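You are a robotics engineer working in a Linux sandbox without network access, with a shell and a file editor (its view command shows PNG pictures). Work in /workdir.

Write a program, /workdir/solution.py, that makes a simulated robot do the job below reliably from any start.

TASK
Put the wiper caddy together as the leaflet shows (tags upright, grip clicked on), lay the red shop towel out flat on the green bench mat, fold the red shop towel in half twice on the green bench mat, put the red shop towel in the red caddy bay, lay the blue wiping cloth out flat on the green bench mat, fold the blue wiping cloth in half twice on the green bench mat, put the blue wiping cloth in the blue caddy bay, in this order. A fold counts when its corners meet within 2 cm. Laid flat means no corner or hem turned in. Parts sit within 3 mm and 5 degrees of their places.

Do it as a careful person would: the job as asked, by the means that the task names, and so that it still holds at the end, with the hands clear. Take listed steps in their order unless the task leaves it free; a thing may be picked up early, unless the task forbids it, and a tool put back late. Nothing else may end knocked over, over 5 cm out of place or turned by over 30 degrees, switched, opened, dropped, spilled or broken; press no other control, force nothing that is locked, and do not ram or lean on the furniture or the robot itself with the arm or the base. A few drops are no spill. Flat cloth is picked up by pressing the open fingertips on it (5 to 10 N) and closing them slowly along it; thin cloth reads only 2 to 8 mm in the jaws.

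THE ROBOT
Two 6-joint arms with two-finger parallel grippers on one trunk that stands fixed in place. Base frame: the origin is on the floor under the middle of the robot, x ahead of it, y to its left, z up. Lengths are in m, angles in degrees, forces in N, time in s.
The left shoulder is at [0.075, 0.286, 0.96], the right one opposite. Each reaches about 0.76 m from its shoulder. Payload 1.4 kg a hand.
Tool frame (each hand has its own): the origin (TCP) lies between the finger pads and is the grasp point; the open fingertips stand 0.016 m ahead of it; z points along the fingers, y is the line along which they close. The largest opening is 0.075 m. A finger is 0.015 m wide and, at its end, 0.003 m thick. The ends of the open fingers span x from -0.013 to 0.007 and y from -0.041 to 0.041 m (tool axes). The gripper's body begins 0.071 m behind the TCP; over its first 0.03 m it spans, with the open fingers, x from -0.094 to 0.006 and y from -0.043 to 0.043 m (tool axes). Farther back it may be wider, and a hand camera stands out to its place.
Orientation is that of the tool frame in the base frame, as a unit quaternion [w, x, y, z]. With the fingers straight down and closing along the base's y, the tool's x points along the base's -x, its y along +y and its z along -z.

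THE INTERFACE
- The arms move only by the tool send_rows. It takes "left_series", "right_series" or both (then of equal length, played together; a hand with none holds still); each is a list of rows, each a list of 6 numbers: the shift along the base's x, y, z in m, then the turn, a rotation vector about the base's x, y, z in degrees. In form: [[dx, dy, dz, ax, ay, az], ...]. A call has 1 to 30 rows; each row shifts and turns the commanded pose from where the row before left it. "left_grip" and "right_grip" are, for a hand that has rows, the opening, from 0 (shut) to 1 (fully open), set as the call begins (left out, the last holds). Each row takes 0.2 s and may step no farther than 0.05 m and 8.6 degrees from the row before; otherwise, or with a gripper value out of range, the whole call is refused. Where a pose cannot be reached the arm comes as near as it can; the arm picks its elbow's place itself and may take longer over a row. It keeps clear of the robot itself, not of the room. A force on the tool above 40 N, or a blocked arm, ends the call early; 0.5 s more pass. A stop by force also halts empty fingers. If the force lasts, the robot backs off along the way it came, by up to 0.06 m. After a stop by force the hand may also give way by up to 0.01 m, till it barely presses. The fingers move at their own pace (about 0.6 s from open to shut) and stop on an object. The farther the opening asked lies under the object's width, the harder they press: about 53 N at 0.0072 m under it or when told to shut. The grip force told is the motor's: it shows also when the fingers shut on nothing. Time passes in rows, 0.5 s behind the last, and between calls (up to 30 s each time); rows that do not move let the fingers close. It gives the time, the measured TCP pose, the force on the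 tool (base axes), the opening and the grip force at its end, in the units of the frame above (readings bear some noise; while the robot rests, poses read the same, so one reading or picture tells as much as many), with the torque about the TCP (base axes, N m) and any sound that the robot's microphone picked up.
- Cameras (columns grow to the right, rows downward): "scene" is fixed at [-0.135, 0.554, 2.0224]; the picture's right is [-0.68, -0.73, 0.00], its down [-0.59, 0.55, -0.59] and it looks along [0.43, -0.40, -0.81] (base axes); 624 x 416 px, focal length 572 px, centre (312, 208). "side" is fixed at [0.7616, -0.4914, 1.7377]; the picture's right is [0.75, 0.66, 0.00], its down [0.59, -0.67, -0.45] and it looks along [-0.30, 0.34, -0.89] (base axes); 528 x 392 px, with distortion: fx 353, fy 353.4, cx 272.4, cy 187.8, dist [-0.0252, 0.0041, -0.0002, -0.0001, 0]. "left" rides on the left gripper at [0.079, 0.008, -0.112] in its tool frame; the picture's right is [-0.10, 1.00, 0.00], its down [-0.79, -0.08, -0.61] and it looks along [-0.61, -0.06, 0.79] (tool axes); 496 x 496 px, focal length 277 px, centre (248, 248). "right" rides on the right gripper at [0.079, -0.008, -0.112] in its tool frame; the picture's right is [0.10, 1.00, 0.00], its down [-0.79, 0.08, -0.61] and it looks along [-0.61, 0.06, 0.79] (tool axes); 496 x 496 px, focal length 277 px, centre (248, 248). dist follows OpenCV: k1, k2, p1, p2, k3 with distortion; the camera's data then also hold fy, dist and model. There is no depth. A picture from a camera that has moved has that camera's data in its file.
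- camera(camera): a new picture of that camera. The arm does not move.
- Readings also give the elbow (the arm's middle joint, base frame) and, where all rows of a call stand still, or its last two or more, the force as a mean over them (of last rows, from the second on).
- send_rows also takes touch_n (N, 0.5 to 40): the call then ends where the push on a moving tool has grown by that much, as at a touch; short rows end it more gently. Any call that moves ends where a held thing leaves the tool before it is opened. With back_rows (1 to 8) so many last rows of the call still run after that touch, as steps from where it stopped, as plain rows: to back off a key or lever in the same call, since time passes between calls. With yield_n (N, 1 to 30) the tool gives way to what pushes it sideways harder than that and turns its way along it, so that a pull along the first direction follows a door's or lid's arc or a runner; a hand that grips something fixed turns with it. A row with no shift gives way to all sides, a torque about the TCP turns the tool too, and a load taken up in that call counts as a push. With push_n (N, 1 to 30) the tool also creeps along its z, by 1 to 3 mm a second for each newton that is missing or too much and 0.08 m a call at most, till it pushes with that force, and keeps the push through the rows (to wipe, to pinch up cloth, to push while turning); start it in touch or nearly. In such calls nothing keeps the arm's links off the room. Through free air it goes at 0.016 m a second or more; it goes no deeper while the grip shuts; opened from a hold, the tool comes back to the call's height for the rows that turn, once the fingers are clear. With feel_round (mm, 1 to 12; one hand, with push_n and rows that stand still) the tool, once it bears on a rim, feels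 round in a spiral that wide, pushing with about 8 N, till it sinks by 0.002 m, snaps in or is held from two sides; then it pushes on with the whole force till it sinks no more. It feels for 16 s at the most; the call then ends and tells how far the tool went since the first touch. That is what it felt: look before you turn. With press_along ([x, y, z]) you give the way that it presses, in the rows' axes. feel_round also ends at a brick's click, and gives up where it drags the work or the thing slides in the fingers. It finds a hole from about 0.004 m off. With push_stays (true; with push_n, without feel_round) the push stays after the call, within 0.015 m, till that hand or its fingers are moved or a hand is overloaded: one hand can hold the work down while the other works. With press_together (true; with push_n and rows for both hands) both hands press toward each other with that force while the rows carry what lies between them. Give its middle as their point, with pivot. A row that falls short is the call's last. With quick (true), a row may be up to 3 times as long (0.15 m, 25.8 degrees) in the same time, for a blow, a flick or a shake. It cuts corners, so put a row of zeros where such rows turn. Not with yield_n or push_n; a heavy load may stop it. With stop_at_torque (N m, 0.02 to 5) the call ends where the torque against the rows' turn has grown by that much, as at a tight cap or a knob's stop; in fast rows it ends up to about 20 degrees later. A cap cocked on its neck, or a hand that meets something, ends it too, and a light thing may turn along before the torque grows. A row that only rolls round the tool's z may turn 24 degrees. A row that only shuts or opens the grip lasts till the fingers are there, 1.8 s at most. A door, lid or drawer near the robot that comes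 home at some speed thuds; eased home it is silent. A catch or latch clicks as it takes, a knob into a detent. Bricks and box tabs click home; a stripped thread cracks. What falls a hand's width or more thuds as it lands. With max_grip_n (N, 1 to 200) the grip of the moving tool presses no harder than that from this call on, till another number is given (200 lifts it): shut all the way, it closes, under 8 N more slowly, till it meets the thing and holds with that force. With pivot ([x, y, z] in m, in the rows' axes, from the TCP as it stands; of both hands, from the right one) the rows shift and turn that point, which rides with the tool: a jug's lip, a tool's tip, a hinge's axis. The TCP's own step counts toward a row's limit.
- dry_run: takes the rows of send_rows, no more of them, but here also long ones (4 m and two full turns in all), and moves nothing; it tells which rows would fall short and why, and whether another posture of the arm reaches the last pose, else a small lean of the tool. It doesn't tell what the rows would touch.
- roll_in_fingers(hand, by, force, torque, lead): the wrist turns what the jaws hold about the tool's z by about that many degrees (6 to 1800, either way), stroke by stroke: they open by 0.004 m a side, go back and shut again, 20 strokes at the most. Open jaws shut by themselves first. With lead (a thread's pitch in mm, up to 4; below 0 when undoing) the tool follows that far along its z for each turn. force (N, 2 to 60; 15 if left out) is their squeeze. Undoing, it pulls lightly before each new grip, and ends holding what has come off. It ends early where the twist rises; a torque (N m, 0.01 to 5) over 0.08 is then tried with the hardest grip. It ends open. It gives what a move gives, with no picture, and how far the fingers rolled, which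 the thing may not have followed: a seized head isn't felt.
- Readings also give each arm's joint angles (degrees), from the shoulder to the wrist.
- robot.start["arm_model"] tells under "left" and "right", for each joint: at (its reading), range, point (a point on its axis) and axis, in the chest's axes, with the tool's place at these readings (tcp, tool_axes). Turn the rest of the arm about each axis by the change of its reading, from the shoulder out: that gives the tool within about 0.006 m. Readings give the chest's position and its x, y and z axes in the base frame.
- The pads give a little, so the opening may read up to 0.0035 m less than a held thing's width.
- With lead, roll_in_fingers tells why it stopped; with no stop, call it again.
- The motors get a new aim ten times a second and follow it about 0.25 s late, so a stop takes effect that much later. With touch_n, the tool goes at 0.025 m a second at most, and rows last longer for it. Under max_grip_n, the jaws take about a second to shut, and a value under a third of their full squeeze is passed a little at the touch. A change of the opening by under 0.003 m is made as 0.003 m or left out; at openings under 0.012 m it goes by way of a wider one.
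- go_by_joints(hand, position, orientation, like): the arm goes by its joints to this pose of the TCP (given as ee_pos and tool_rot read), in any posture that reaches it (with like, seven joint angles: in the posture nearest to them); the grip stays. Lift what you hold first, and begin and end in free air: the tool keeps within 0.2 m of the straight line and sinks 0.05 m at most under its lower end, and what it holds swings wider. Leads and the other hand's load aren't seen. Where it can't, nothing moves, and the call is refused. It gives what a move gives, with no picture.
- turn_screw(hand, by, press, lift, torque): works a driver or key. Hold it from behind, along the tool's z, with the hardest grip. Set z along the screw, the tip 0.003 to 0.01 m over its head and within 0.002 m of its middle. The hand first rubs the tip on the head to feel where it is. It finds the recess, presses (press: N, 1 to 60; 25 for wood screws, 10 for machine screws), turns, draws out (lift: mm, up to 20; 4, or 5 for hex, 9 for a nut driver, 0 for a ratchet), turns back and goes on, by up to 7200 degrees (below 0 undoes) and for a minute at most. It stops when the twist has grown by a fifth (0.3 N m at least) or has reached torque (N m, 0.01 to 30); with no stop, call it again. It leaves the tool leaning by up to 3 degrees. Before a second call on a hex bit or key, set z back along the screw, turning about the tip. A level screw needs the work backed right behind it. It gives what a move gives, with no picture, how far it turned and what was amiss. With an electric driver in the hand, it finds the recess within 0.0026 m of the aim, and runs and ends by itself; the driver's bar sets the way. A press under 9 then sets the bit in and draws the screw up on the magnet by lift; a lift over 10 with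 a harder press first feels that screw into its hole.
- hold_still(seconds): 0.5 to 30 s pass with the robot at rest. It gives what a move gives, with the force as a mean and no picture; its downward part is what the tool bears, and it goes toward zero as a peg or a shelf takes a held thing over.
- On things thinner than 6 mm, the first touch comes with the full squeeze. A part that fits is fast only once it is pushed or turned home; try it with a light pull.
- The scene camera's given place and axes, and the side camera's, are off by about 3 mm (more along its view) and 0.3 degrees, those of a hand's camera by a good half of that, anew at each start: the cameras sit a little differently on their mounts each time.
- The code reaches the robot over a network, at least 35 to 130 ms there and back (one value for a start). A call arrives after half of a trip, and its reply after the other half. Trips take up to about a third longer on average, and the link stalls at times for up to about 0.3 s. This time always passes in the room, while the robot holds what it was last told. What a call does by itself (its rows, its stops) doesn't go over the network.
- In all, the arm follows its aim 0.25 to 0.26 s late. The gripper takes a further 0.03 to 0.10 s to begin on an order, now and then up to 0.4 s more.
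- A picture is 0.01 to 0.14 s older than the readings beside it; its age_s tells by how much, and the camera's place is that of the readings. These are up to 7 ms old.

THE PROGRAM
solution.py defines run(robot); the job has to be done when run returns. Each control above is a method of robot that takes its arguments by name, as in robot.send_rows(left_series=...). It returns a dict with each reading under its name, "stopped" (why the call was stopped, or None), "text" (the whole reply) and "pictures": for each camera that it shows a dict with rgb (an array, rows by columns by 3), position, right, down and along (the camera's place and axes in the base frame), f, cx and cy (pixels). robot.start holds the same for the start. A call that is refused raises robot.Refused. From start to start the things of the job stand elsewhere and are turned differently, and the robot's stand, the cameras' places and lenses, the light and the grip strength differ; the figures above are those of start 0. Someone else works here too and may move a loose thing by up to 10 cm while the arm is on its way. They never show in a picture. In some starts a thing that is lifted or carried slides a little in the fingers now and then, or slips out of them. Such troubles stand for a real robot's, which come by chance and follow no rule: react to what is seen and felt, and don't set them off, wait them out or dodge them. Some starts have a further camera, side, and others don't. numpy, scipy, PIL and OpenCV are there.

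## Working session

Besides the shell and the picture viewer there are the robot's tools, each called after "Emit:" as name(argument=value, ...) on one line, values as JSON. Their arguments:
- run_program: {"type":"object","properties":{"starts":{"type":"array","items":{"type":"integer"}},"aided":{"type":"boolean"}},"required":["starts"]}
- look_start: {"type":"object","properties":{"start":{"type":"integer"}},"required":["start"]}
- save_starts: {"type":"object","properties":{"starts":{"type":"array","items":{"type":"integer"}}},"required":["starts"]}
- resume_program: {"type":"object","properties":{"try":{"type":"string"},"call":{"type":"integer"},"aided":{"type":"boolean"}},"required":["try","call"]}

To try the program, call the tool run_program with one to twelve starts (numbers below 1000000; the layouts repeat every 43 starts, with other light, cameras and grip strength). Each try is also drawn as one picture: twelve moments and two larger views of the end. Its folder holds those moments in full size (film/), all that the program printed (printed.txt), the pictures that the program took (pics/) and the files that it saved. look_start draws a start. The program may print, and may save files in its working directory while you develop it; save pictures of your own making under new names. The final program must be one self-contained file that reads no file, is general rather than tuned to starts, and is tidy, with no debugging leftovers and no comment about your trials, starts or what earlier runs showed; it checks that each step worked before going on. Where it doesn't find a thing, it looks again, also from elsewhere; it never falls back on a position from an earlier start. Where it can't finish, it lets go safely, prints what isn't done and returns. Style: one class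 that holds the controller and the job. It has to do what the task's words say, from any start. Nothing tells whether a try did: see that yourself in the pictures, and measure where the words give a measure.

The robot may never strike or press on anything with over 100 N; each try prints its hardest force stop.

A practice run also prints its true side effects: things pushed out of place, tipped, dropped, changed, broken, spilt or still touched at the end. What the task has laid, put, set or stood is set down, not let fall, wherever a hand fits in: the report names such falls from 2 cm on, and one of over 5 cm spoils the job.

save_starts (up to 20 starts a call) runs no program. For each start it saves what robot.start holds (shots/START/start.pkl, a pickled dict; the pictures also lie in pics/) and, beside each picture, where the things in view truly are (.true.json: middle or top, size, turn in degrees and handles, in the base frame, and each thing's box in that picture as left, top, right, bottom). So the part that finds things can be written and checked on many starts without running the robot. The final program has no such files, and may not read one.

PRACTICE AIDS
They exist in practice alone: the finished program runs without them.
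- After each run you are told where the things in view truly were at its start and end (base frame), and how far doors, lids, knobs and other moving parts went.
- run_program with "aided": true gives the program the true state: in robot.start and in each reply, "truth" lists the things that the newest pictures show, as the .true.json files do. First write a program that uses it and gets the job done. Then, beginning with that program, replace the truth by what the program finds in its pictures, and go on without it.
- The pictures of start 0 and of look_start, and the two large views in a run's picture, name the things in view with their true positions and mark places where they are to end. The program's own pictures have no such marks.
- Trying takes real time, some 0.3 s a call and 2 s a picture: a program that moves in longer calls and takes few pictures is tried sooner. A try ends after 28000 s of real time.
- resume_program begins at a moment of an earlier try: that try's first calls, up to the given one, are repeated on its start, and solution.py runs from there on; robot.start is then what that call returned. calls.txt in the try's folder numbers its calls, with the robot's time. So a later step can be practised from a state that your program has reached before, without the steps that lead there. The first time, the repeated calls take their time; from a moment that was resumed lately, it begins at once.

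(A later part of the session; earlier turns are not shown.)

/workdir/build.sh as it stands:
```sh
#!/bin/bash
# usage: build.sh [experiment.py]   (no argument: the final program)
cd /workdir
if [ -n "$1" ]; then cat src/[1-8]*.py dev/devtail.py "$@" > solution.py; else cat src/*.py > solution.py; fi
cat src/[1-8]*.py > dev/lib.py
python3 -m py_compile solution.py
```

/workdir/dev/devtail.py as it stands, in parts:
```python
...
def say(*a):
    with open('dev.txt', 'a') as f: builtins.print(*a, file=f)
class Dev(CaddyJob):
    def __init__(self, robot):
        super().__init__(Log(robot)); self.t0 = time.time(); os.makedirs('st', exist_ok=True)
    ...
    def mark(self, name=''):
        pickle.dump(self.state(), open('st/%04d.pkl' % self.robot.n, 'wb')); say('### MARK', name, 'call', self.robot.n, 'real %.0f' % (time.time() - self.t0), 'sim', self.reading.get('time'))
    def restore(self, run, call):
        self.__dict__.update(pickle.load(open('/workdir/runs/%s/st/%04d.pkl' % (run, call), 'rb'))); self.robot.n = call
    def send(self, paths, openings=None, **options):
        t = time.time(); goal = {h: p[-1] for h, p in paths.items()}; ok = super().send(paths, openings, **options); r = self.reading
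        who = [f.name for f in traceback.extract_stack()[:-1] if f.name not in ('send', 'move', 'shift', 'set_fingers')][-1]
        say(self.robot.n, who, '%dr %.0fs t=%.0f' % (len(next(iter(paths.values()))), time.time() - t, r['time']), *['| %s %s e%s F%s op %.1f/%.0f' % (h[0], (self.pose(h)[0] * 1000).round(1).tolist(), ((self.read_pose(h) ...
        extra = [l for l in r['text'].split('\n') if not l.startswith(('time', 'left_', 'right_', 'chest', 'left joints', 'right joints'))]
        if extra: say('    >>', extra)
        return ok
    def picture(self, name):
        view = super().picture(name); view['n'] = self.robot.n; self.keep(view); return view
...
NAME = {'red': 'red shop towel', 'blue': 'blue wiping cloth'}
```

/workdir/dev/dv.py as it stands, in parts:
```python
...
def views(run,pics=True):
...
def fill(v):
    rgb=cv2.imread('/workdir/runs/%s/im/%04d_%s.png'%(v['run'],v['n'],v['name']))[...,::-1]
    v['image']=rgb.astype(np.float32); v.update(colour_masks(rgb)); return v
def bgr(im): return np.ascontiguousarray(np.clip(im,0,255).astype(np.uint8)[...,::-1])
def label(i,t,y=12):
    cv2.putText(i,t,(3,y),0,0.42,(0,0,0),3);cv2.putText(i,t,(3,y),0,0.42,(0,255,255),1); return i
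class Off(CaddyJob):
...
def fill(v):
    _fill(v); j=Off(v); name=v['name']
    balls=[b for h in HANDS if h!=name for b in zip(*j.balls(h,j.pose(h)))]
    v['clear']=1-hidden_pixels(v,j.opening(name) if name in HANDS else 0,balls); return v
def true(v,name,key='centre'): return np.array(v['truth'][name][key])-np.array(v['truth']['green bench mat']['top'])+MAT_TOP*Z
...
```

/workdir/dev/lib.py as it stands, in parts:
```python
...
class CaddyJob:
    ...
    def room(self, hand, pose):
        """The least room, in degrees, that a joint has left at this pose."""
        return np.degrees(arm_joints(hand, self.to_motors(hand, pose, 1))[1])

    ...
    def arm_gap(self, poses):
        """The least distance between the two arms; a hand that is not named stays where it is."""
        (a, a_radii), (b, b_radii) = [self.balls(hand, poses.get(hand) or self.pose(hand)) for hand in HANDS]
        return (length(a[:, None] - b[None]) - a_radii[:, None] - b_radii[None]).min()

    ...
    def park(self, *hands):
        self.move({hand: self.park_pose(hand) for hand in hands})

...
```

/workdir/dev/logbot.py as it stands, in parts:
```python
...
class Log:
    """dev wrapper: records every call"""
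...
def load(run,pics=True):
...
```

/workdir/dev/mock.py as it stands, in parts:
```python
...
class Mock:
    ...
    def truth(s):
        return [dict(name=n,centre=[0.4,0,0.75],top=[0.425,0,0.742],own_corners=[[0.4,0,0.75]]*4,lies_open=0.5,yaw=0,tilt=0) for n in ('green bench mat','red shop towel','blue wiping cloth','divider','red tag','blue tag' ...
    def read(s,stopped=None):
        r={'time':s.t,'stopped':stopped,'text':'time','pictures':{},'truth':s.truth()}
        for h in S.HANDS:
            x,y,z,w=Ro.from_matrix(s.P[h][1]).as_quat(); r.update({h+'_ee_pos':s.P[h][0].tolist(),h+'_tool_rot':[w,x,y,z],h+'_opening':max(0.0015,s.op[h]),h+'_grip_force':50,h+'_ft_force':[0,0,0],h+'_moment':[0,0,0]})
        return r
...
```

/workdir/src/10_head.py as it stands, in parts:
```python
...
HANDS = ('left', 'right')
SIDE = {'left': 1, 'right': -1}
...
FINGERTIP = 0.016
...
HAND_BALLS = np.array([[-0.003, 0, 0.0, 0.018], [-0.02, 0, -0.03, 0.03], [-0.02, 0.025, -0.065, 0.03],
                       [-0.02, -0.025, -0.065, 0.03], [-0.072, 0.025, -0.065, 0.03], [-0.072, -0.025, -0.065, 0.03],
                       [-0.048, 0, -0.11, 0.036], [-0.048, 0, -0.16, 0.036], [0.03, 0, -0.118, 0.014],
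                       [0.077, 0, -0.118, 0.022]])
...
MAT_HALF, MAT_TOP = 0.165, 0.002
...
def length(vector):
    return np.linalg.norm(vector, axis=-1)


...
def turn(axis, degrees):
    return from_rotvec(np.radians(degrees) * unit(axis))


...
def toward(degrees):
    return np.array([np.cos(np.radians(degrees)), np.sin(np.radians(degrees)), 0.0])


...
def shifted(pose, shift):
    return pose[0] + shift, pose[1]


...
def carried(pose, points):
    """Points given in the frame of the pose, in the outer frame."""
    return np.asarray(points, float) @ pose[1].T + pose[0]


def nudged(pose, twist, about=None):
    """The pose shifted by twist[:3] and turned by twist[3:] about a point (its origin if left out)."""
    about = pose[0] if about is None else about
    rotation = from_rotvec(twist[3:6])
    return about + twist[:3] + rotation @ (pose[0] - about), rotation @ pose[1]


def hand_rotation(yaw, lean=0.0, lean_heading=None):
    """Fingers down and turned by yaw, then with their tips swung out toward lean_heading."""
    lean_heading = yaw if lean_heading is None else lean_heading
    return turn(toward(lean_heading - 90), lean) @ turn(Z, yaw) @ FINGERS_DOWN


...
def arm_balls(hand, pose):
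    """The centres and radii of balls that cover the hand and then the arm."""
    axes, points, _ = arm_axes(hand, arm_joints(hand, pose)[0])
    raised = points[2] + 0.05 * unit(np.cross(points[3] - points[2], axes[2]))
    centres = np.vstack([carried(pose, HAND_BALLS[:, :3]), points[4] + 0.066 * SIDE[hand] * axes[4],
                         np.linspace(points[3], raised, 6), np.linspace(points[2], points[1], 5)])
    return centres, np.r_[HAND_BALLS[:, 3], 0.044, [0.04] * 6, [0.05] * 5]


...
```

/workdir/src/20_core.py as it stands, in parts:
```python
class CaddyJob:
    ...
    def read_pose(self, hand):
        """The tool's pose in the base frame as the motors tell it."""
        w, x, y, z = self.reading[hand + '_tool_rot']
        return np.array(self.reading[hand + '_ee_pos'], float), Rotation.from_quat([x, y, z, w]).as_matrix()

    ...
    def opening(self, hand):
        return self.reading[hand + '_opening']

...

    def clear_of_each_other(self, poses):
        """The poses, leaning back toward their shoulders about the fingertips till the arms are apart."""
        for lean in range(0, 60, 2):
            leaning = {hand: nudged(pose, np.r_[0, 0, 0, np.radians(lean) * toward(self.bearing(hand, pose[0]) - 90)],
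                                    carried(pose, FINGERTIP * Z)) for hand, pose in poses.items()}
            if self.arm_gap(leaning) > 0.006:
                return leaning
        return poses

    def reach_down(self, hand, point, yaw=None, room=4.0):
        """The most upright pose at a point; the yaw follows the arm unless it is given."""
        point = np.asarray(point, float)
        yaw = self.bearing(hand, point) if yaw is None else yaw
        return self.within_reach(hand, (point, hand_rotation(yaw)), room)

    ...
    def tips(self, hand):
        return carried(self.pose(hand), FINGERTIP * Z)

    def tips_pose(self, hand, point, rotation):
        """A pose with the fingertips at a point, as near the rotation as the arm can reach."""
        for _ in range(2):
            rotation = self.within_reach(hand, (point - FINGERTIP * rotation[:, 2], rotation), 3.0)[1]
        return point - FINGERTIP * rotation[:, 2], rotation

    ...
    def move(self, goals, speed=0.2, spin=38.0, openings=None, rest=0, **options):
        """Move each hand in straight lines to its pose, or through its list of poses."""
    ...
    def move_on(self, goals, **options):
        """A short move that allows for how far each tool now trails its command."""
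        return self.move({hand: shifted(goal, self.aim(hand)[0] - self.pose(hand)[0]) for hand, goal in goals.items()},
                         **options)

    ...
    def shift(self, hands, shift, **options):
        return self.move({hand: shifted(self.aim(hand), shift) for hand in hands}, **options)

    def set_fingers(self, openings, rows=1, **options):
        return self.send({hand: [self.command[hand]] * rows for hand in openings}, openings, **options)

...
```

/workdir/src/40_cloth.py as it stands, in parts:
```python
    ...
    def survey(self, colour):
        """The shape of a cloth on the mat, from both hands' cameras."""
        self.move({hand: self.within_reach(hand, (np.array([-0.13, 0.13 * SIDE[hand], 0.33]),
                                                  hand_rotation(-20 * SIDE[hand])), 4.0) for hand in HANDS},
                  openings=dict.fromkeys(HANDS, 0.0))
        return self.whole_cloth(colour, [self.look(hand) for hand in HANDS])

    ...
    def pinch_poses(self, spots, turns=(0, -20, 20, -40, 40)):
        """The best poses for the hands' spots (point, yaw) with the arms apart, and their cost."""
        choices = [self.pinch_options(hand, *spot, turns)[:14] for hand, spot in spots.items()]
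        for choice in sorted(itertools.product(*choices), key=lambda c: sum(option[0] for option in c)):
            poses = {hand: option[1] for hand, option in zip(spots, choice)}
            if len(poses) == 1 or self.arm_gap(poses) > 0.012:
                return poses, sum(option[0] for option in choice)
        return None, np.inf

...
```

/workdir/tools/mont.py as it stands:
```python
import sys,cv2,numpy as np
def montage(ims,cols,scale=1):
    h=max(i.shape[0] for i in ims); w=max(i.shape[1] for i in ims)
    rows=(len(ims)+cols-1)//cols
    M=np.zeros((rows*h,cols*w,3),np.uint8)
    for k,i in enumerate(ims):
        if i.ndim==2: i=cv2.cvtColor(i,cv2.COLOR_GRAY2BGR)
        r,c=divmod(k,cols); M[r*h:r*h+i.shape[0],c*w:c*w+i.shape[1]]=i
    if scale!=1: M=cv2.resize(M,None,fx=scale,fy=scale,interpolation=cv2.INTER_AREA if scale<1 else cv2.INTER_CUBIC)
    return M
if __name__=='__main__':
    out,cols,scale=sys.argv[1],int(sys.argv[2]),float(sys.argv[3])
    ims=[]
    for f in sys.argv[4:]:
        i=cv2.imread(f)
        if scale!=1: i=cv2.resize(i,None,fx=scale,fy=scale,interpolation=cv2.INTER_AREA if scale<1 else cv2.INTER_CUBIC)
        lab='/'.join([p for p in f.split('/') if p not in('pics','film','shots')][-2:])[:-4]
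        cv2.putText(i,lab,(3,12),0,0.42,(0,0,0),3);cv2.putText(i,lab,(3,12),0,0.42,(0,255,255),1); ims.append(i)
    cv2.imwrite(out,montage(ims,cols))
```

View /workdir/v/a.png

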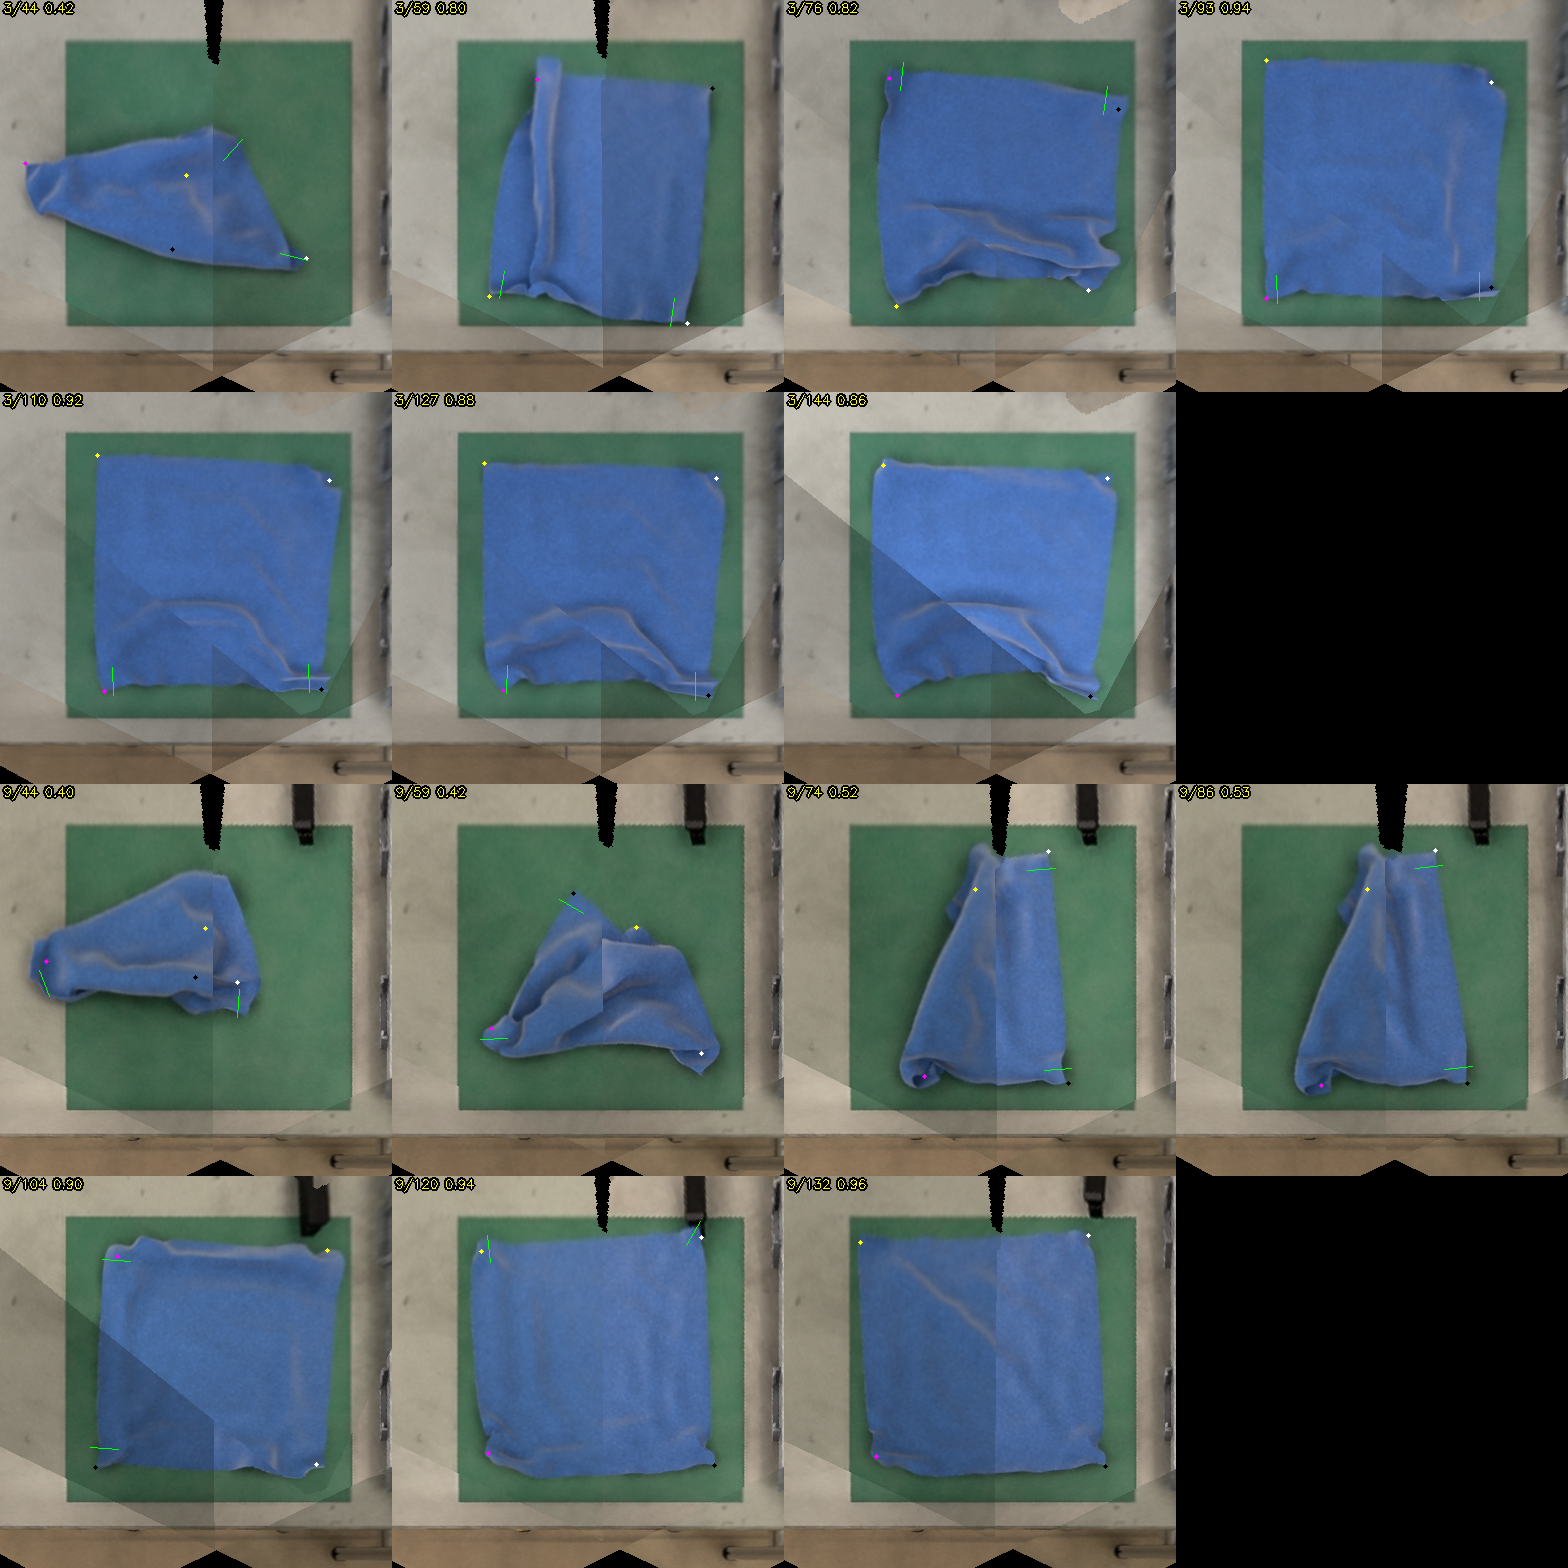

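```bash
cd /workdir && python3 - <<'E'
import sys,re; sys.path.insert(0,'/workdir/dev')
from dv import *
def P(r,h):
    w,x,y,z=r[h+'_tool_rot']; return np.array(r[h+'_ee_pos']),Rotation.from_quat([x,y,z,w]).as_matrix()
for s,ns in ((0,(70,71,72,73,78,82,90,114)),(2,(109,110,117)),(6,(79,84,91,115,120)),(9,(83,90,108))):
    for n,name,kw,r,dt in load('/workdir/runs/008_start%d'%s,False):
        if n in ns:
            (a,ra),(b,rb)=[arm_balls(k,P(r,k)) for k in HANDS]; D=length(a[:,None]-b[None])-ra[:,None]-rb[None]
            o=np.argsort(D.ravel())[:3]; print(s,n,[(int(i//D.shape[1]),int(i%D.shape[1]),round(D.ravel()[i],3).item()) for i in o],'leant' in r['text'])
for mat in ((0.425,0),(0.375,-0.15)):
    j=Off({'bench':(np.array([*mat,0.74]),np.eye(3)),'caddy':None})
    for w in (0.23,0.11):
        print(mat,w)
        for x,z in ((-0.13,0),(0,0),(0.12,0),(0,0.15),(0.12,0.3)):
            row=[]
            for hd in (-60,-45,-30,0,30,45,60):
                c=x*toward(hd)+z*Z; u=toward(90+hd); best='   --   '
                for ll,lr in sorted(itertools.product(range(0,61,10),repeat=2),key=lambda t:t[0]**2+t[1]**2):
                    Q={}
                    for h,lean in zip(HANDS,(ll,lr)):
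                        R=hand_rotation(hd-90*SIDE[h],lean); Q[h]=(c+SIDE[h]*w/2*u-FINGERTIP*R[:,2],R)
                    if min(j.room(h,Q[h]) for h in HANDS)>2 and j.arm_gap(Q)>0.03: best='%2d,%2d   '%(ll,lr); break
                row.append(best)
            print('  x %.2f z %.2f'%(x,z),*row)
E
```

```text
0 70 [(5, 9, -0.012), (10, 13, -0.007), (10, 14, -0.002)] False
0 71 [(11, 17, 0.009), (11, 14, 0.016), (11, 15, 0.019)] True
0 72 [(11, 17, 0.009), (11, 14, 0.016), (11, 15, 0.019)] True
0 73 [(11, 14, 0.026), (4, 9, 0.03), (11, 17, 0.031)] True
0 78 [(11, 14, 0.027), (11, 17, 0.029), (11, 15, 0.035)] False
0 82 [(5, 9, 0.027), (10, 9, 0.027), (6, 9, 0.028)] True
0 90 [(6, 9, 0.027), (11, 17, 0.029), (5, 9, 0.029)] False
0 114 [(11, 17, 0.022), (11, 14, 0.033), (11, 15, 0.035)] False
2 109 [(11, 14, 0.017), (11, 13, 0.024), (11, 15, 0.035)] True
2 110 [(11, 14, 0.02), (11, 17, 0.03), (11, 13, 0.031)] True
2 117 [(11, 14, 0.02), (11, 13, 0.03), (11, 17, 0.032)] False
6 79 [(11, 17, 0.015), (11, 15, 0.035), (11, 14, 0.037)] False
6 84 [(11, 17, 0.015), (11, 15, 0.039), (11, 18, 0.041)] False
6 91 [(10, 14, 0.028), (10, 17, 0.029), (10, 13, 0.035)] False
6 115 [(11, 17, 0.017), (11, 18, 0.04), (11, 15, 0.04)] False
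6 120 [(11, 17, 0.026), (11, 14, 0.044), (11, 15, 0.047)] False
9 83 [(4, 9, 0.026), (5, 9, 0.028), (10, 17, 0.03)] False
9 90 [(11, 17, 0.02), (4, 9, 0.026), (5, 9, 0.029)] False
9 108 [(17, 11, 0.012), (9, 5, 0.017), (9, 4, 0.019)] False
(0.425, 0) 0.23
  x -0.13 z 0.00    --     0,10    10,10    10,10    10,10    10, 0       --   
  x 0.00 z 0.00    --    10,10     0,10    10,10     0,10    10,10       --   
  x 0.12 z 0.00    --       --       --    10,10       --       --       --   
  x 0.00 z 0.15    --     0,20     0,10    10,10     0,10    20, 0       --   
  x 0.12 z 0.30    --       --       --       --       --       --       --   
(0.425, 0) 0.11
  x -0.13 z 0.00    --    20,60    40,40    40,40    40,40    60,20       --   
  x 0.00 z 0.00    --    30,50    40,40    40,40    40,40    50,30       --   
  x 0.12 z 0.00    --       --       --    40,40       --       --       --   
  x 0.00 z 0.15    --       --    40,40    40,40    40,40       --       --   
  x 0.12 z 0.30    --       --       --       --       --       --       --   
(0.375, -0.15) 0.23
  x -0.13 z 0.00  0,10    10,10    10,10    10,10    20, 0       --       --   
  x 0.00 z 0.00    --       --    10,10    10,10    10,10       --       --   
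  x 0.12 z 0.00    --       --       --    20, 0    10, 0    20, 0       --   
  x 0.00 z 0.15    --       --    40, 0    10,10    10,10       --       --   
  x 0.12 z 0.30    --       --       --       --       --       --       --   
(0.375, -0.15) 0.11
  x -0.13 z 0.00 30,50    40,40    40,40    40,40       --       --       --   
  x 0.00 z 0.00    --       --    40,40    40,40    50,30       --       --   
  x 0.12 z 0.00    --       --       --    40,40    40,40    60,20       --   
  x 0.00 z 0.15    --       --    40,40    40,40    50,30       --       --   
  x 0.12 z 0.30    --       --       --       --       --       --       --   
```

```bash
cd /workdir && python3 - <<'E'
s=open('src/10_head.py').read()
s=s.replace("np.r_[HAND_BALLS[:, 3], 0.044, [0.04] * 6, [0.05] * 5]","np.r_[HAND_BALLS[:, 3], 0.046, 0.052, [0.056] * 5, 0.066, [0.056] * 4]")
open('src/10_head.py','w').write(s)
s=open('src/20_core.py').read()
old=s[s.index("    def clear_of_each_other"):s.index("    def reach_down")]
s=s.replace(old,'''    def clear_of_each_other(self, poses):
        """The poses, leaning apart about their fingertips as little as the arms need."""
        for lean in range(0, 50, 2):
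            leaning = {hand: nudged(pose, np.r_[0, 0, 0, np.radians(lean) * toward(-90 - 75 * SIDE[hand])],
                                    carried(pose, FINGERTIP * Z)) for hand, pose in poses.items()}
            if self.arm_gap(leaning) > 0.012:
                return leaning
        return poses

''')
open('src/20_core.py','w').write(s)
s=open('src/40_cloth.py').read()
s=s.replace("self.arm_gap(poses) > 0.012","self.arm_gap(poses) > 0.02")
open('src/40_cloth.py','w').write(s)
E
cat > exp/common.py <<'E'
def both(j,x,z,w,y=0,lean=12): return {h:j.tips_pose(h,np.array([x,y+SIDE[h]*w/2,z]),hand_rotation(-90*SIDE[h],lean)) for h in HANDS}
def go(j,W,**o): return j.move({h:[p[h] for p in W] for h in W[0]},**o)
def up(P,d): return {h:shifted(p,d*Z) for h,p in P.items()}
def sync(j,hands):
    for h in hands: j.command[h]=j.read_pose(h)
def top(j,col):
    cloth=j.survey(col); nm=NAME[col]; say('TOP',j.robot.n,'%.4f'%cloth['area'],j.robot.truth[nm]['lies_open'],j.true(nm,'own_corners').round(3).tolist())
    pickle.dump((j.robot.n,cloth),open('cloths.pkl','ab')); return cloth
E
cat > exp/e5.py <<'E'
def run(robot):
    j=Dev(robot); j.restore('008_start9',129); col='blue'; top(j,col); k=0
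    for w,mode,slow in itertools.product((0.02,0.032,0.045),('d7','d13','p5','p9'),(0,1)):
        P=both(j,-0.08+0.16*((k*7)%24)/23,MAT_TOP,0.2,0.012,22); k+=1
        go(j,[up(P,0.03),up(P,0.015)],openings={h:w for h in P})
        j.move_on(up(P,{'d7':-0.007,'d13':-0.013}.get(mode,-0.004)),speed=0.08)
        o={'push_n':int(mode[1])} if mode[0]=='p' else {}
        if o: j.set_fingers({h:w for h in P},rows=5,**o)
        F=[j.reading[h+'_ft_force'][2] for h in P]; z=[j.tips(h)[2]*1000 for h in P]
        j.set_fingers({h:0 for h in P},rows=7 if o else 1,max_grip_n=20 if slow else 200,**o)
        F2=[j.reading[h+'_ft_force'][2] for h in P]; op=[j.opening(h)*1000 for h in P]
        j.shift(P,0.035*Z,speed=0.1); sync(j,P)
        say('TRIAL',w,mode,slow,'F',F,F2,'z',np.round(z,1),'op',np.round(op,1),np.round([j.opening(h)*1000 for h in P],1))
        if max(j.opening(h) for h in P)>0.0005:
            j.move_on(up(P,-0.005),speed=0.08); j.set_fingers({h:w+0.008 for h in P},max_grip_n=200)
        if k%8==0: j.shift(P,0.05*Z); top(j,col); j.mark()
E
./build.sh exp/common.py exp/e5.py
```

```text
(no output)
```

Emit:
resume_program(try="008_start9", call=129, aided=true)

```text
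start 9: the program crashed; ended at 194 s after 0 calls; force stops 0; side effects: none; picture: runs/009_start9/film.png
truly, at the start (base frame, m): divider middle [0.353, -0.455, 0.788], turned 7.0 degrees; red tag middle [0.507, -0.448, 0.781], turned 0.0 degrees; blue tag middle [0.71, -0.387, 0.781], turned -7.0 degrees; carry grip middle [0.61, -0.111, 0.754], turned 2.0 degrees; red shop towel middle [0.329, 0.327, 0.757], its own corners [[0.377, 0.343, 0.741], [0.405, 0.262, 0.745], [0.245, 0.348, 0.741], [0.301, 0.407, 0.746]], 25% lying open; green bench mat top [0.425, 0.0, 0.742], turned -90.0 degrees; red caddy bay top [0.368, -0.305, 0.744], turned -90.0 degrees; blue wiping cloth middle [0.581, 0.342, 0.757], its own corners [[0.519, 0.285, 0.741], [0.587, 0.246, 0.747], [0.606, 0.244, 0.766], [0.535, 0.442, 0.741]], 24% lying open; blue caddy bay top [0.562, -0.305, 0.744], turned -90.0 degrees; divider stand middle [0.353, -0.455, 0.753], turned 7.0 degrees; first tag stand middle [0.507, -0.448, 0.753], turned 0.0 degrees; wiper caddy middle [0.465, -0.301, 0.765], turned -90.0 degrees
truly, at the end (base frame, m): divider middle [0.353, -0.455, 0.788], turned 7.0 degrees; red tag middle [0.507, -0.448, 0.781], turned 0.0 degrees; blue tag middle [0.71, -0.387, 0.781], turned -7.0 degrees; carry grip middle [0.632, -0.122, 0.754], turned -3.0 degrees; red shop towel middle [0.329, 0.327, 0.757], its own corners [[0.377, 0.343, 0.741], [0.405, 0.262, 0.745], [0.245, 0.348, 0.741], [0.301, 0.407, 0.746]], 25% lying open; green bench mat top [0.425, 0.0, 0.742], turned -90.0 degrees; red caddy bay top [0.368, -0.305, 0.744], turned -90.0 degrees; blue wiping cloth middle [0.428, 0.012, 0.744], its own corners [[0.558, 0.152, 0.754], [0.566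, -0.111, 0.743], [0.301, -0.13, 0.749], [0.312, 0.133, 0.743]], 96% lying open; blue caddy bay top [0.562, -0.305, 0.744], turned -90.0 degrees; wiper caddy middle [0.465, -0.301, 0.765], turned -90.0 degrees; leaflet middle [0.82, 0.001, 0.873], turned -87.0 degrees; second tag stand middle [0.71, -0.387, 0.753], turned -7.0 degrees; first tag stand middle [0.507, -0.448, 0.753], turned 0.0 degrees; divider stand middle [0.353, -0.455, 0.753], turned 7.0 degrees
Traceback (most recent call last):
  File "solution.py", line 847, in run
    j=Dev(robot); j.restore('008_start9',129); col='blue'; top(j,col); k=0
  File "solution.py", line 814, in __init__
    super().__init__(Log(robot)); self.t0 = time.time(); os.makedirs('st', exist_ok=True)
    ~~~~~~~~~~~~~~~~^^^^^^^^^^^^
  File "solution.py", line 387, in __init__
    self.mount = {hand: compose(inverse(self.read_pose(hand)), self.given_camera(robot.start['pictures'][hand]))
                                                                                 ~~~~~~~~~~~~~~~~~~~~~~~^^^^^^
KeyError: 'left'
```

```bash
cd /workdir; ls runs | tail -2; grep "TRIAL\|TOP\|>>" runs/009*/dev.txt | cut -c1-220 | uniq | head -60
```

```text
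008_start9
009_start9grep: runs/009*/dev.txt: No such file or directory
```

```bash
cd /workdir && python3 - <<'E'
s=open('dev/devtail.py').read()
s=s.replace("        super().__init__(Log(robot)); self.t0","        self.robot = Log(robot); self.reading = robot.start\n        if 'right' in robot.start['pictures'] and 'left' in robot.start['pictures']: super().__init__(self.robot)\n        self.t0")
open('dev/devtail.py','w').write(s)
E
./build.sh exp/common.py exp/e5.py
```

```text
(no output)
```

Emit:
resume_program(try="008_start9", call=129, aided=true)

```text
start 9: the program ran to its end; ended at 475 s after 151 calls; force stops 1, the hardest at 40 N; side effects: none; picture: runs/010_start9/film.png
truly, at the start (base frame, m): divider middle [0.353, -0.455, 0.788], turned 7.0 degrees; red tag middle [0.507, -0.448, 0.781], turned 0.0 degrees; blue tag middle [0.71, -0.387, 0.781], turned -7.0 degrees; carry grip middle [0.61, -0.111, 0.754], turned 2.0 degrees; red shop towel middle [0.329, 0.327, 0.757], its own corners [[0.377, 0.343, 0.741], [0.405, 0.262, 0.745], [0.245, 0.348, 0.741], [0.301, 0.407, 0.746]], 25% lying open; green bench mat top [0.425, 0.0, 0.742], turned -90.0 degrees; red caddy bay top [0.368, -0.305, 0.744], turned -90.0 degrees; blue wiping cloth middle [0.581, 0.342, 0.757], its own corners [[0.519, 0.285, 0.741], [0.587, 0.246, 0.747], [0.606, 0.244, 0.766], [0.535, 0.442, 0.741]], 24% lying open; blue caddy bay top [0.562, -0.305, 0.744], turned -90.0 degrees; divider stand middle [0.353, -0.455, 0.753], turned 7.0 degrees; first tag stand middle [0.507, -0.448, 0.753], turned 0.0 degrees; wiper caddy middle [0.465, -0.301, 0.765], turned -90.0 degrees
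truly, at the end (base frame, m): divider middle [0.353, -0.455, 0.788], turned 7.0 degrees; red tag middle [0.507, -0.448, 0.781], turned 0.0 degrees; blue tag middle [0.71, -0.387, 0.781], turned -7.0 degrees; carry grip middle [0.632, -0.122, 0.754], turned -3.0 degrees; red shop towel middle [0.329, 0.327, 0.757], its own corners [[0.377, 0.343, 0.741], [0.405, 0.262, 0.745], [0.245, 0.348, 0.741], [0.301, 0.407, 0.746]], 25% lying open; green bench mat top [0.425, 0.0, 0.742], turned -90.0 degrees; red caddy bay top [0.368, -0.305, 0.744], turned -90.0 degrees; blue wiping cloth middle [0.413, 0.004, 0.748], its own corners [[0.469, 0.11, 0.743], [0.423, -0.124, 0.753], [0.298, -0.122, 0.743], [0.327, 0.144, 0.743]], 61% lying open; blue caddy bay top [0.562, -0.305, 0.744], turned -90.0 degrees; wiper caddy middle [0.465, -0.301, 0.765], turned -90.0 degrees
```

```bash
cd /workdir; ls runs | tail -1; grep "TRIAL\|TOP\|>>" runs/010*/dev.txt | cut -c1-220 | uniq | head -60
```

```text
010_start9
TOP 132 0.0723 0.96 [[0.133, 0.152, 0.014], [0.141, -0.111, 0.003], [-0.124, -0.13, 0.009], [-0.113, 0.133, 0.003]]
136 run 2r 4s t=207 | l [-83.6, 119.2, 41.9] e[0.3, 0.8, -1.2] F[-0.4, -0.7, -0.4] op 0.0/43 | r [-82.3, -93.9, 40.1] e[-3.1, -0.7, -0.7] F[-1.2, -0.8, 0.3] op 0.0/44  STOP stopped in row 2 (right hand): the held thing l
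    >> ['stopped in row 2 (right hand): the held thing left the tool; the commanded pose is now the measured one']
TRIAL 0.02 d7 0 F [11.5, 13.1] [11.5, 11.3] z [7.  7.5] op [1.7 1.4] [0. 0.]
140 run 2r 3s t=216 | l [-31.5, 118.7, 40.8] e[-1.7, 1.3, -2.3] F[1.0, 0.5, -0.5] op 0.4/0 | r [-34.3, -95.9, 37.7] e[-3.2, -1.6, -4.3] F[0.0, -0.2, -0.7] op 0.0/43  STOP stopped in row 2 (left hand): the held thing left
    >> ['stopped in row 2 (left hand): the held thing left the tool; the commanded pose is now the measured one']
TRIAL 0.02 d7 1 F [7.6, 9.7] [7.8, 8.5] z [7.  7.6] op [0.8 0. ] [0.4 0. ]
144 run 2r 3s t=226 | l [15.9, 120.1, 34.5] e[-1.0, 2.5, -2.0] F[-1.8, -0.1, -0.8] op 0.0/44 | r [13.8, -95.5, 31.9] e[-4.6, -0.5, -6.1] F[-0.1, 0.1, -0.9] op 0.0/44  STOP stopped in row 2 (left hand): the held thing lef
    >> ['stopped in row 2 (left hand): the held thing left the tool; the commanded pose is now the measured one']
TRIAL 0.02 d13 0 F [10.2, 8.2] [9.8, 9.3] z [6.6 7.4] op [1.6 1.4] [0. 0.]
TRIAL 0.02 d13 1 F [7.8, 8.3] [8.3, 7.9] z [6.2 7.4] op [0. 0.] [0. 0.]
TRIAL 0.02 p5 0 F [8.8, 4.9] [6.5, 6.9] z [7.4 8.2] op [0.7 0.5] [0.4 0.2]
TRIAL 0.02 p5 1 F [5.9, 6.8] [5.4, 6.0] z [6.8 7.9] op [0. 1.] [0.  0.5]
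163 run 2r 2s t=266 | l [42.6, 114.9, 30.4] e[-0.1, -5.2, -10.3] F[0.5, -0.6, -1.6] op 1.0/0 | r [41.8, -93.4, 26.6] e[-0.5, 1.6, -16.0] F[0.5, -0.8, -0.7] op 0.0/0  STOP stopped in row 2 (left hand): the held thing left
    >> ['stopped in row 2 (left hand): the held thing left the tool; the commanded pose is now the measured one']
TRIAL 0.02 p9 0 F [7.6, 7.0] [10.5, 9.9] z [6.5 8.1] op [1.4 0. ] [1. 0.]
170 run 2r 2s t=277 | l [-76.4, 118.2, 41.6] e[-3.0, -0.6, -5.6] F[0.2, 0.3, 0.3] op 0.0/44 | r [-76.0, -94.2, 40.8] e[-2.6, -0.9, -4.2] F[0.7, 0.2, -0.9] op 0.0/27  STOP stopped in row 2 (left hand): the held thing left
    >> ['stopped in row 2 (left hand): the held thing left the tool; the commanded pose is now the measured one']
TRIAL 0.02 p9 1 F [9.5, 11.2] [11.0, 11.2] z [7.3 7.8] op [0. 0.] [0. 0.]
TOP 174 0.0694 0.92 [[0.13, 0.149, 0.006], [0.116, -0.121, 0.004], [-0.125, -0.131, 0.005], [-0.116, 0.137, 0.003]]
TRIAL 0.032 d7 0 F [7.4, 8.0] [7.2, 6.8] z [7.1 8. ] op [2.3 1.4] [2.3 1.4]
TRIAL 0.032 d7 1 F [4.8, 7.5] [5.6, 6.0] z [7.4 7.8] op [2.3 2. ] [2.2 2. ]
TRIAL 0.032 d13 0 F [9.6, 9.5] [6.6, 7.0] z [6.9 8. ] op [2.4 0. ] [2.3 0. ]
TRIAL 0.032 d13 1 F [14.8, 15.7] [15.5, 12.9] z [7.  7.6] op [6.7 2.2] [6.2 2.2]
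TRIAL 0.032 p5 0 F [5.2, 5.9] [5.5, 6.5] z [8.6 8.5] op [0.5 8.2] [0.2 2.5]
210 run 2r 5s t=354 | l [50.5, 117.5, 42.3] e[-1.7, -4.3, 1.3] F[0.2, 0.5, -0.4] op 0.0/29 | r [50.1, -92.3, 36.8] e[0.6, 2.4, -5.8] F[0.6, 0.3, -0.1] op 1.7/31  STOP stopped in row 2 (left hand): the held thing left the
    >> ['stopped in row 2 (left hand): the held thing left the tool; the commanded pose is now the measured one']
TRIAL 0.032 p5 1 F [5.4, 5.7] [6.3, 5.9] z [9.4 8.4] op [0.  1.7] [0.  1.7]
TRIAL 0.032 p9 0 F [10.1, 9.9] [9.8, 10.6] z [ 8.9 10.8] op [6.6 4.3] [5.  4.2]
TRIAL 0.032 p9 1 F [9.8, 9.6] [10.5, 11.5] z [8.3 9.2] op [3.1 2.8] [2.6 2.8]
TOP 230 0.0317 0.43 [[-0.002, 0.127, 0.003], [-0.043, -0.116, 0.008], [-0.122, -0.122, 0.003], [-0.106, 0.14, 0.003]]
232 move_on 2r 1s t=390 | l [32.6, 118.3, 21.8] e[6.7, 0.8, 19.0] F[-0.7, 0.8, 0.6] op 45.4/0 | r [32.1, -93.5, 23.7] e[5.1, 0.5, 21.3] F[0.5, 0.5, 0.3] op 44.8/0  STOP stopped in row 2 (left hand): the force on the tool
    >> ['stops so far: 1, the hardest at 40 N', 'stopped in row 2 (left hand): the force on the tool passed its limit at 40 N (the readings are from after the stop); the commanded pose is now the measured one']
    >> ['stops so far: 1, the hardest at 40 N']
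TRIAL 0.045 d7 0 F [0.6, 0.3] [0.7, 0.1] z [6.9 8.8] op [0. 0.] [0. 0.]
    >> ['stops so far: 1, the hardest at 40 N']
TRIAL 0.045 d7 1 F [6.2, 7.3] [5.4, 5.6] z [5.2 6.7] op [0. 0.] [0. 0.]
    >> ['stops so far: 1, the hardest at 40 N']
TRIAL 0.045 d13 0 F [17.0, 16.4] [14.2, 14.5] z [8.6 8.5] op [4.  3.2] [3.8 3.2]
    >> ['stops so far: 1, the hardest at 40 N']
TRIAL 0.045 d13 1 F [11.0, 9.5] [12.0, 10.1] z [9.5 8.4] op [1.9 4.1] [1.9 3.4]
    >> ['stops so far: 1, the hardest at 40 N']
TRIAL 0.045 p5 0 F [4.5, 5.3] [5.9, 6.0] z [6.5 7.5] op [0. 0.] [0. 0.]
    >> ['stops so far: 1, the hardest at 40 N']
TRIAL 0.045 p5 1 F [6.1, 7.1] [7.1, 6.8] z [7.8 8.6] op [0.  1.9] [0.  1.9]
    >> ['stops so far: 1, the hardest at 40 N']
TRIAL 0.045 p9 0 F [7.7, 8.5] [9.5, 9.6] z [9.2 8.2] op [2.2 8.4] [2.2 8. ]
    >> ['stops so far: 1, the hardest at 40 N']
TRIAL 0.045 p9 1 F [8.4, 7.4] [9.9, 8.9] z [7.1 8.4] op [3.1 2.5] [2.8 2.4]
    >> ['stops so far: 1, the hardest at 40 N']
TOP 280 0.0470 0.61 [[0.044, 0.11, 0.003], [-0.002, -0.124, 0.013], [-0.127, -0.122, 0.003], [-0.098, 0.144, 0.003]]
```

```bash
cd /workdir && sed -i "s/'left joints', 'right joints'))\]/'left joints', 'right joints', 'stops so far'))]/" dev/devtail.py && cat > exp/e6.py <<'E'
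def trial(j,h,p,yaw,ws,tilt=0):
    R=hand_rotation(yaw)@turn(X,tilt); P={h:(np.array([*p,0.004])-FINGERTIP*R[:,2],R)}
    go(j,[up(P,0.1),up(P,0.012)],openings={h:ws[0]})
    j.move_on(up(P,-0.008),speed=0.04); j.picture(h)
    for w in ws[1:]: j.set_fingers({h:w}); j.picture(h)
    j.shift(P,0.04*Z,speed=0.1); j.picture(h)
    j.shift(P,-0.04*Z,speed=0.04)
    for w in (0.015,0.03,0.045,0.06): j.set_fingers({h:w}); j.picture(h)
    j.shift(P,0.04*Z,speed=0.1); j.picture(h)
    j.shift(P,0.1*Z); j.park(h)
def run(robot):
    j=Dev(robot); j.restore('008_start9',129); col='blue'; j.park('right')
    trial(j,'left',(0.01,0.132),-90,(0.045,0.03,0.015,0))
    trial(j,'right',(0.12,-0.11),90,(0.045,0.03,0.015,0))
    trial(j,'left',(0.135,0.14),-90,(0.045,0.03,0.015,0))
    top(j,col)
E
./build.sh exp/common.py exp/e6.py
cat > dev/tips.py <<'E'
"""tips.py run cols [first last]: crops round the fingertips of the low pictures"""
from dv import *
ims=[]
for run in sys.argv[1].split(','):
    V=views(run,False); a,b=(int(sys.argv[3]),int(sys.argv[4])) if len(sys.argv)>3 else (0,9999)
    for n,v in V.items():
        if 'tool' in v and v['tool'][0][2]<0.1 and a<=n<=b:
            fill(v); ims.append(label(cv2.resize(bgr(v['image'])[130:300,163:333],(175,175)),'%s/%d %s %.1f'%(run.split('start')[1],n,v['name'][0],v['hands'][v['name']][1]*1000)))
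cv2.imwrite('/workdir/v/a.png',montage(ims,int(sys.argv[2])))
E
```

```text
(no output)
```

Emit:
resume_program(try="008_start9", call=129, aided=true)

```text
start 9: the program ran to its end; ended at 268 s after 76 calls; force stops 0; side effects: none; picture: runs/011_start9/film.png
truly, at the start (base frame, m): divider middle [0.353, -0.455, 0.788], turned 7.0 degrees; red tag middle [0.507, -0.448, 0.781], turned 0.0 degrees; blue tag middle [0.71, -0.387, 0.781], turned -7.0 degrees; carry grip middle [0.61, -0.111, 0.754], turned 2.0 degrees; red shop towel middle [0.329, 0.327, 0.757], its own corners [[0.377, 0.343, 0.741], [0.405, 0.262, 0.745], [0.245, 0.348, 0.741], [0.301, 0.407, 0.746]], 25% lying open; green bench mat top [0.425, 0.0, 0.742], turned -90.0 degrees; red caddy bay top [0.368, -0.305, 0.744], turned -90.0 degrees; blue wiping cloth middle [0.581, 0.342, 0.757], its own corners [[0.519, 0.285, 0.741], [0.587, 0.246, 0.747], [0.606, 0.244, 0.766], [0.535, 0.442, 0.741]], 24% lying open; blue caddy bay top [0.562, -0.305, 0.744], turned -90.0 degrees; divider stand middle [0.353, -0.455, 0.753], turned 7.0 degrees; first tag stand middle [0.507, -0.448, 0.753], turned 0.0 degrees; wiper caddy middle [0.465, -0.301, 0.765], turned -90.0 degrees
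truly, at the end (base frame, m): divider middle [0.353, -0.455, 0.788], turned 7.0 degrees; red tag middle [0.507, -0.448, 0.781], turned 0.0 degrees; blue tag middle [0.71, -0.387, 0.781], turned -7.0 degrees; carry grip middle [0.647, -0.125, 0.753], turned -8.0 degrees; red shop towel middle [0.329, 0.327, 0.757], its own corners [[0.377, 0.343, 0.741], [0.405, 0.262, 0.745], [0.245, 0.348, 0.741], [0.301, 0.407, 0.746]], 25% lying open; green bench mat top [0.425, 0.0, 0.742], turned -90.0 degrees; red caddy bay top [0.368, -0.305, 0.744], turned -90.0 degrees; blue wiping cloth middle [0.432, 0.013, 0.745], its own corners [[0.529, 0.159, 0.743], [0.556, -0.107, 0.743], [0.314, -0.134, 0.748], [0.312, 0.133, 0.743]], 91% lying open; blue caddy bay top [0.562, -0.305, 0.744], turned -90.0 degrees; wiper caddy middle [0.465, -0.301, 0.765], turned -90.0 degrees
```

```bash
cd /workdir; grep "trial\|TOP\|>>\|move_on" runs/011*/dev.txt | cut -c1-130 | head -60; python3 dev/tips.py 011_start9 10
```

```text
132 move_on 3r 3s t=200 | l [12.5, 131.1, 20.9] e[5.4, -1.5, 12.1] F[-2.3, 0.2, 4.2] op 44.5/0  
134 trial 1r 3s t=202 | l [9.3, 132.6, 20.7] e[2.3, 0.0, 12.0] F[-1.3, -0.1, 6.6] op 28.6/1  
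136 trial 1r 4s t=203 | l [9.4, 132.9, 20.6] e[2.4, 0.4, 11.9] F[-0.1, -0.2, 3.3] op 14.2/2  
138 trial 1r 4s t=204 | l [9.6, 132.7, 20.6] e[2.6, 0.1, 11.9] F[-1.5, 0.3, 5.0] op 2.0/57  
140 trial 2r 3s t=206 | l [8.4, 132.9, 47.1] e[1.3, 0.4, -1.6] F[0.8, -0.4, -0.8] op 2.0/57  
142 trial 5r 4s t=207 | l [11.0, 131.6, 20.8] e[4.0, -0.8, 12.0] F[-1.0, 0.7, 6.1] op 2.0/57  
143 trial 1r 3s t=208 | l [12.3, 132.0, 20.8] e[5.3, -0.1, 12.0] F[-0.9, 0.8, 3.1] op 15.0/0  
145 trial 1r 2s t=209 | l [16.4, 131.5, 21.2] e[9.3, -0.6, 12.3] F[-0.3, 0.5, 2.5] op 30.0/0  
147 trial 1r 3s t=210 | l [20.6, 130.8, 21.9] e[13.8, -1.0, 13.0] F[0.7, 0.0, 3.5] op 44.9/0  
149 trial 1r 3s t=212 | l [25.4, 130.6, 22.7] e[18.5, -1.3, 13.8] F[1.2, 0.3, 3.7] op 59.8/0  
151 trial 2r 2s t=213 | l [8.8, 134.3, 47.5] e[1.8, 2.1, -1.2] F[0.7, 0.3, -0.3] op 59.9/0  
153 trial 3r 1s t=214 | l [8.1, 133.9, 146.1] e[1.2, 2.1, -2.7] F[0.8, -0.7, -0.7] op 59.9/0  
156 move_on 4r 3s t=224 | r [119.3, -111.1, 23.7] e[-1.0, -0.2, 16.6] F[1.0, -0.4, 5.6] op 45.1/0  
158 trial 1r 4s t=226 | r [115.9, -112.1, 22.7] e[-4.4, -1.3, 15.6] F[-1.5, -0.5, 3.9] op 30.2/1  
160 trial 1r 4s t=227 | r [115.2, -112.3, 22.5] e[-5.1, -1.7, 15.4] F[-2.0, 0.1, 4.8] op 13.2/0  
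162 trial 1r 3s t=228 | r [114.3, -111.6, 21.9] e[-6.0, -0.7, 14.8] F[-4.2, -0.5, 6.0] op 1.4/57  
164 trial 2r 3s t=229 | r [116.8, -109.8, 44.4] e[-3.5, 1.1, -2.6] F[3.7, 1.2, 0.4] op 1.6/57  
166 trial 5r 3s t=231 | r [121.8, -108.1, 22.0] e[1.6, 2.6, 15.0] F[-1.6, -0.4, 4.5] op 1.4/57  
167 trial 1r 2s t=232 | r [125.0, -107.2, 23.2] e[4.8, 3.3, 16.1] F[0.2, -0.4, 3.4] op 14.5/0  
169 trial 1r 3s t=233 | r [131.0, -106.6, 24.3] e[10.8, 4.1, 17.3] F[-0.3, -0.2, 3.6] op 30.4/0  
171 trial 1r 3s t=234 | r [133.2, -106.0, 25.7] e[13.0, 4.5, 18.6] F[1.0, -0.9, 3.2] op 45.4/0  
173 trial 1r 2s t=235 | r [137.7, -105.1, 27.2] e[17.6, 5.3, 20.1] F[0.0, 0.0, 3.3] op 60.1/0  
175 trial 2r 3s t=236 | r [116.8, -112.9, 40.0] e[-3.4, -2.5, -7.1] F[-1.6, 0.0, -0.2] op 60.2/0  
177 trial 3r 1s t=238 | r [118.3, -110.2, 145.6] e[-1.8, -0.2, -1.5] F[3.1, 1.7, 0.1] op 60.2/0  
180 move_on 3r 2s t=248 | l [135.7, 139.8, 22.2] e[4.8, 0.2, 13.1] F[0.0, -0.1, 3.6] op 44.9/0  
182 trial 1r 2s t=249 | l [133.3, 140.2, 21.8] e[2.3, 0.6, 12.7] F[2.7, -1.0, 3.8] op 30.0/1  
184 trial 1r 2s t=250 | l [131.8, 140.7, 21.0] e[0.9, 1.1, 12.0] F[-0.4, -0.4, 3.1] op 15.0/0  
186 trial 1r 3s t=251 | l [128.9, 141.4, 20.5] e[-1.8, 1.8, 11.7] F[1.2, -0.8, 3.0] op 0.0/44  
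188 trial 2r 2s t=252 | l [130.5, 141.3, 43.8] e[-0.4, 1.7, -5.1] F[-1.6, 0.6, -0.3] op 0.0/43  
190 trial 5r 2s t=254 | l [135.0, 140.0, 19.6] e[4.4, 0.8, 10.6] F[2.1, -1.9, 2.8] op 0.0/44  
191 trial 1r 1s t=255 | l [140.9, 139.0, 19.9] e[10.2, -0.7, 10.8] F[0.6, -0.4, 2.6] op 14.9/0  
193 trial 1r 2s t=256 | l [145.5, 137.6, 20.8] e[14.8, -1.9, 11.7] F[1.5, -0.6, 2.3] op 29.8/0  
195 trial 1r 2s t=257 | l [149.1, 136.8, 22.3] e[18.4, -2.4, 13.0] F[2.1, -0.2, 1.2] op 44.8/0  
197 trial 1r 2s t=258 | l [149.8, 135.7, 23.2] e[19.0, -3.6, 13.9] F[1.4, 0.0, 3.3] op 59.5/0  
199 trial 2r 2s t=260 | l [130.6, 141.8, 43.0] e[-0.2, 2.4, -5.9] F[3.1, -1.9, -0.3] op 59.8/0  
201 trial 3r 1s t=261 | l [131.5, 140.5, 144.4] e[1.0, 1.7, -4.3] F[-1.0, -0.7, -0.5] op 59.8/0  
TOP 205 0.0675 0.91 [[0.104, 0.159, 0.003], [0.131, -0.107, 0.003], [-0.111, -0.134, 0.008], [-0.113, 0.133, 0.003]]
```

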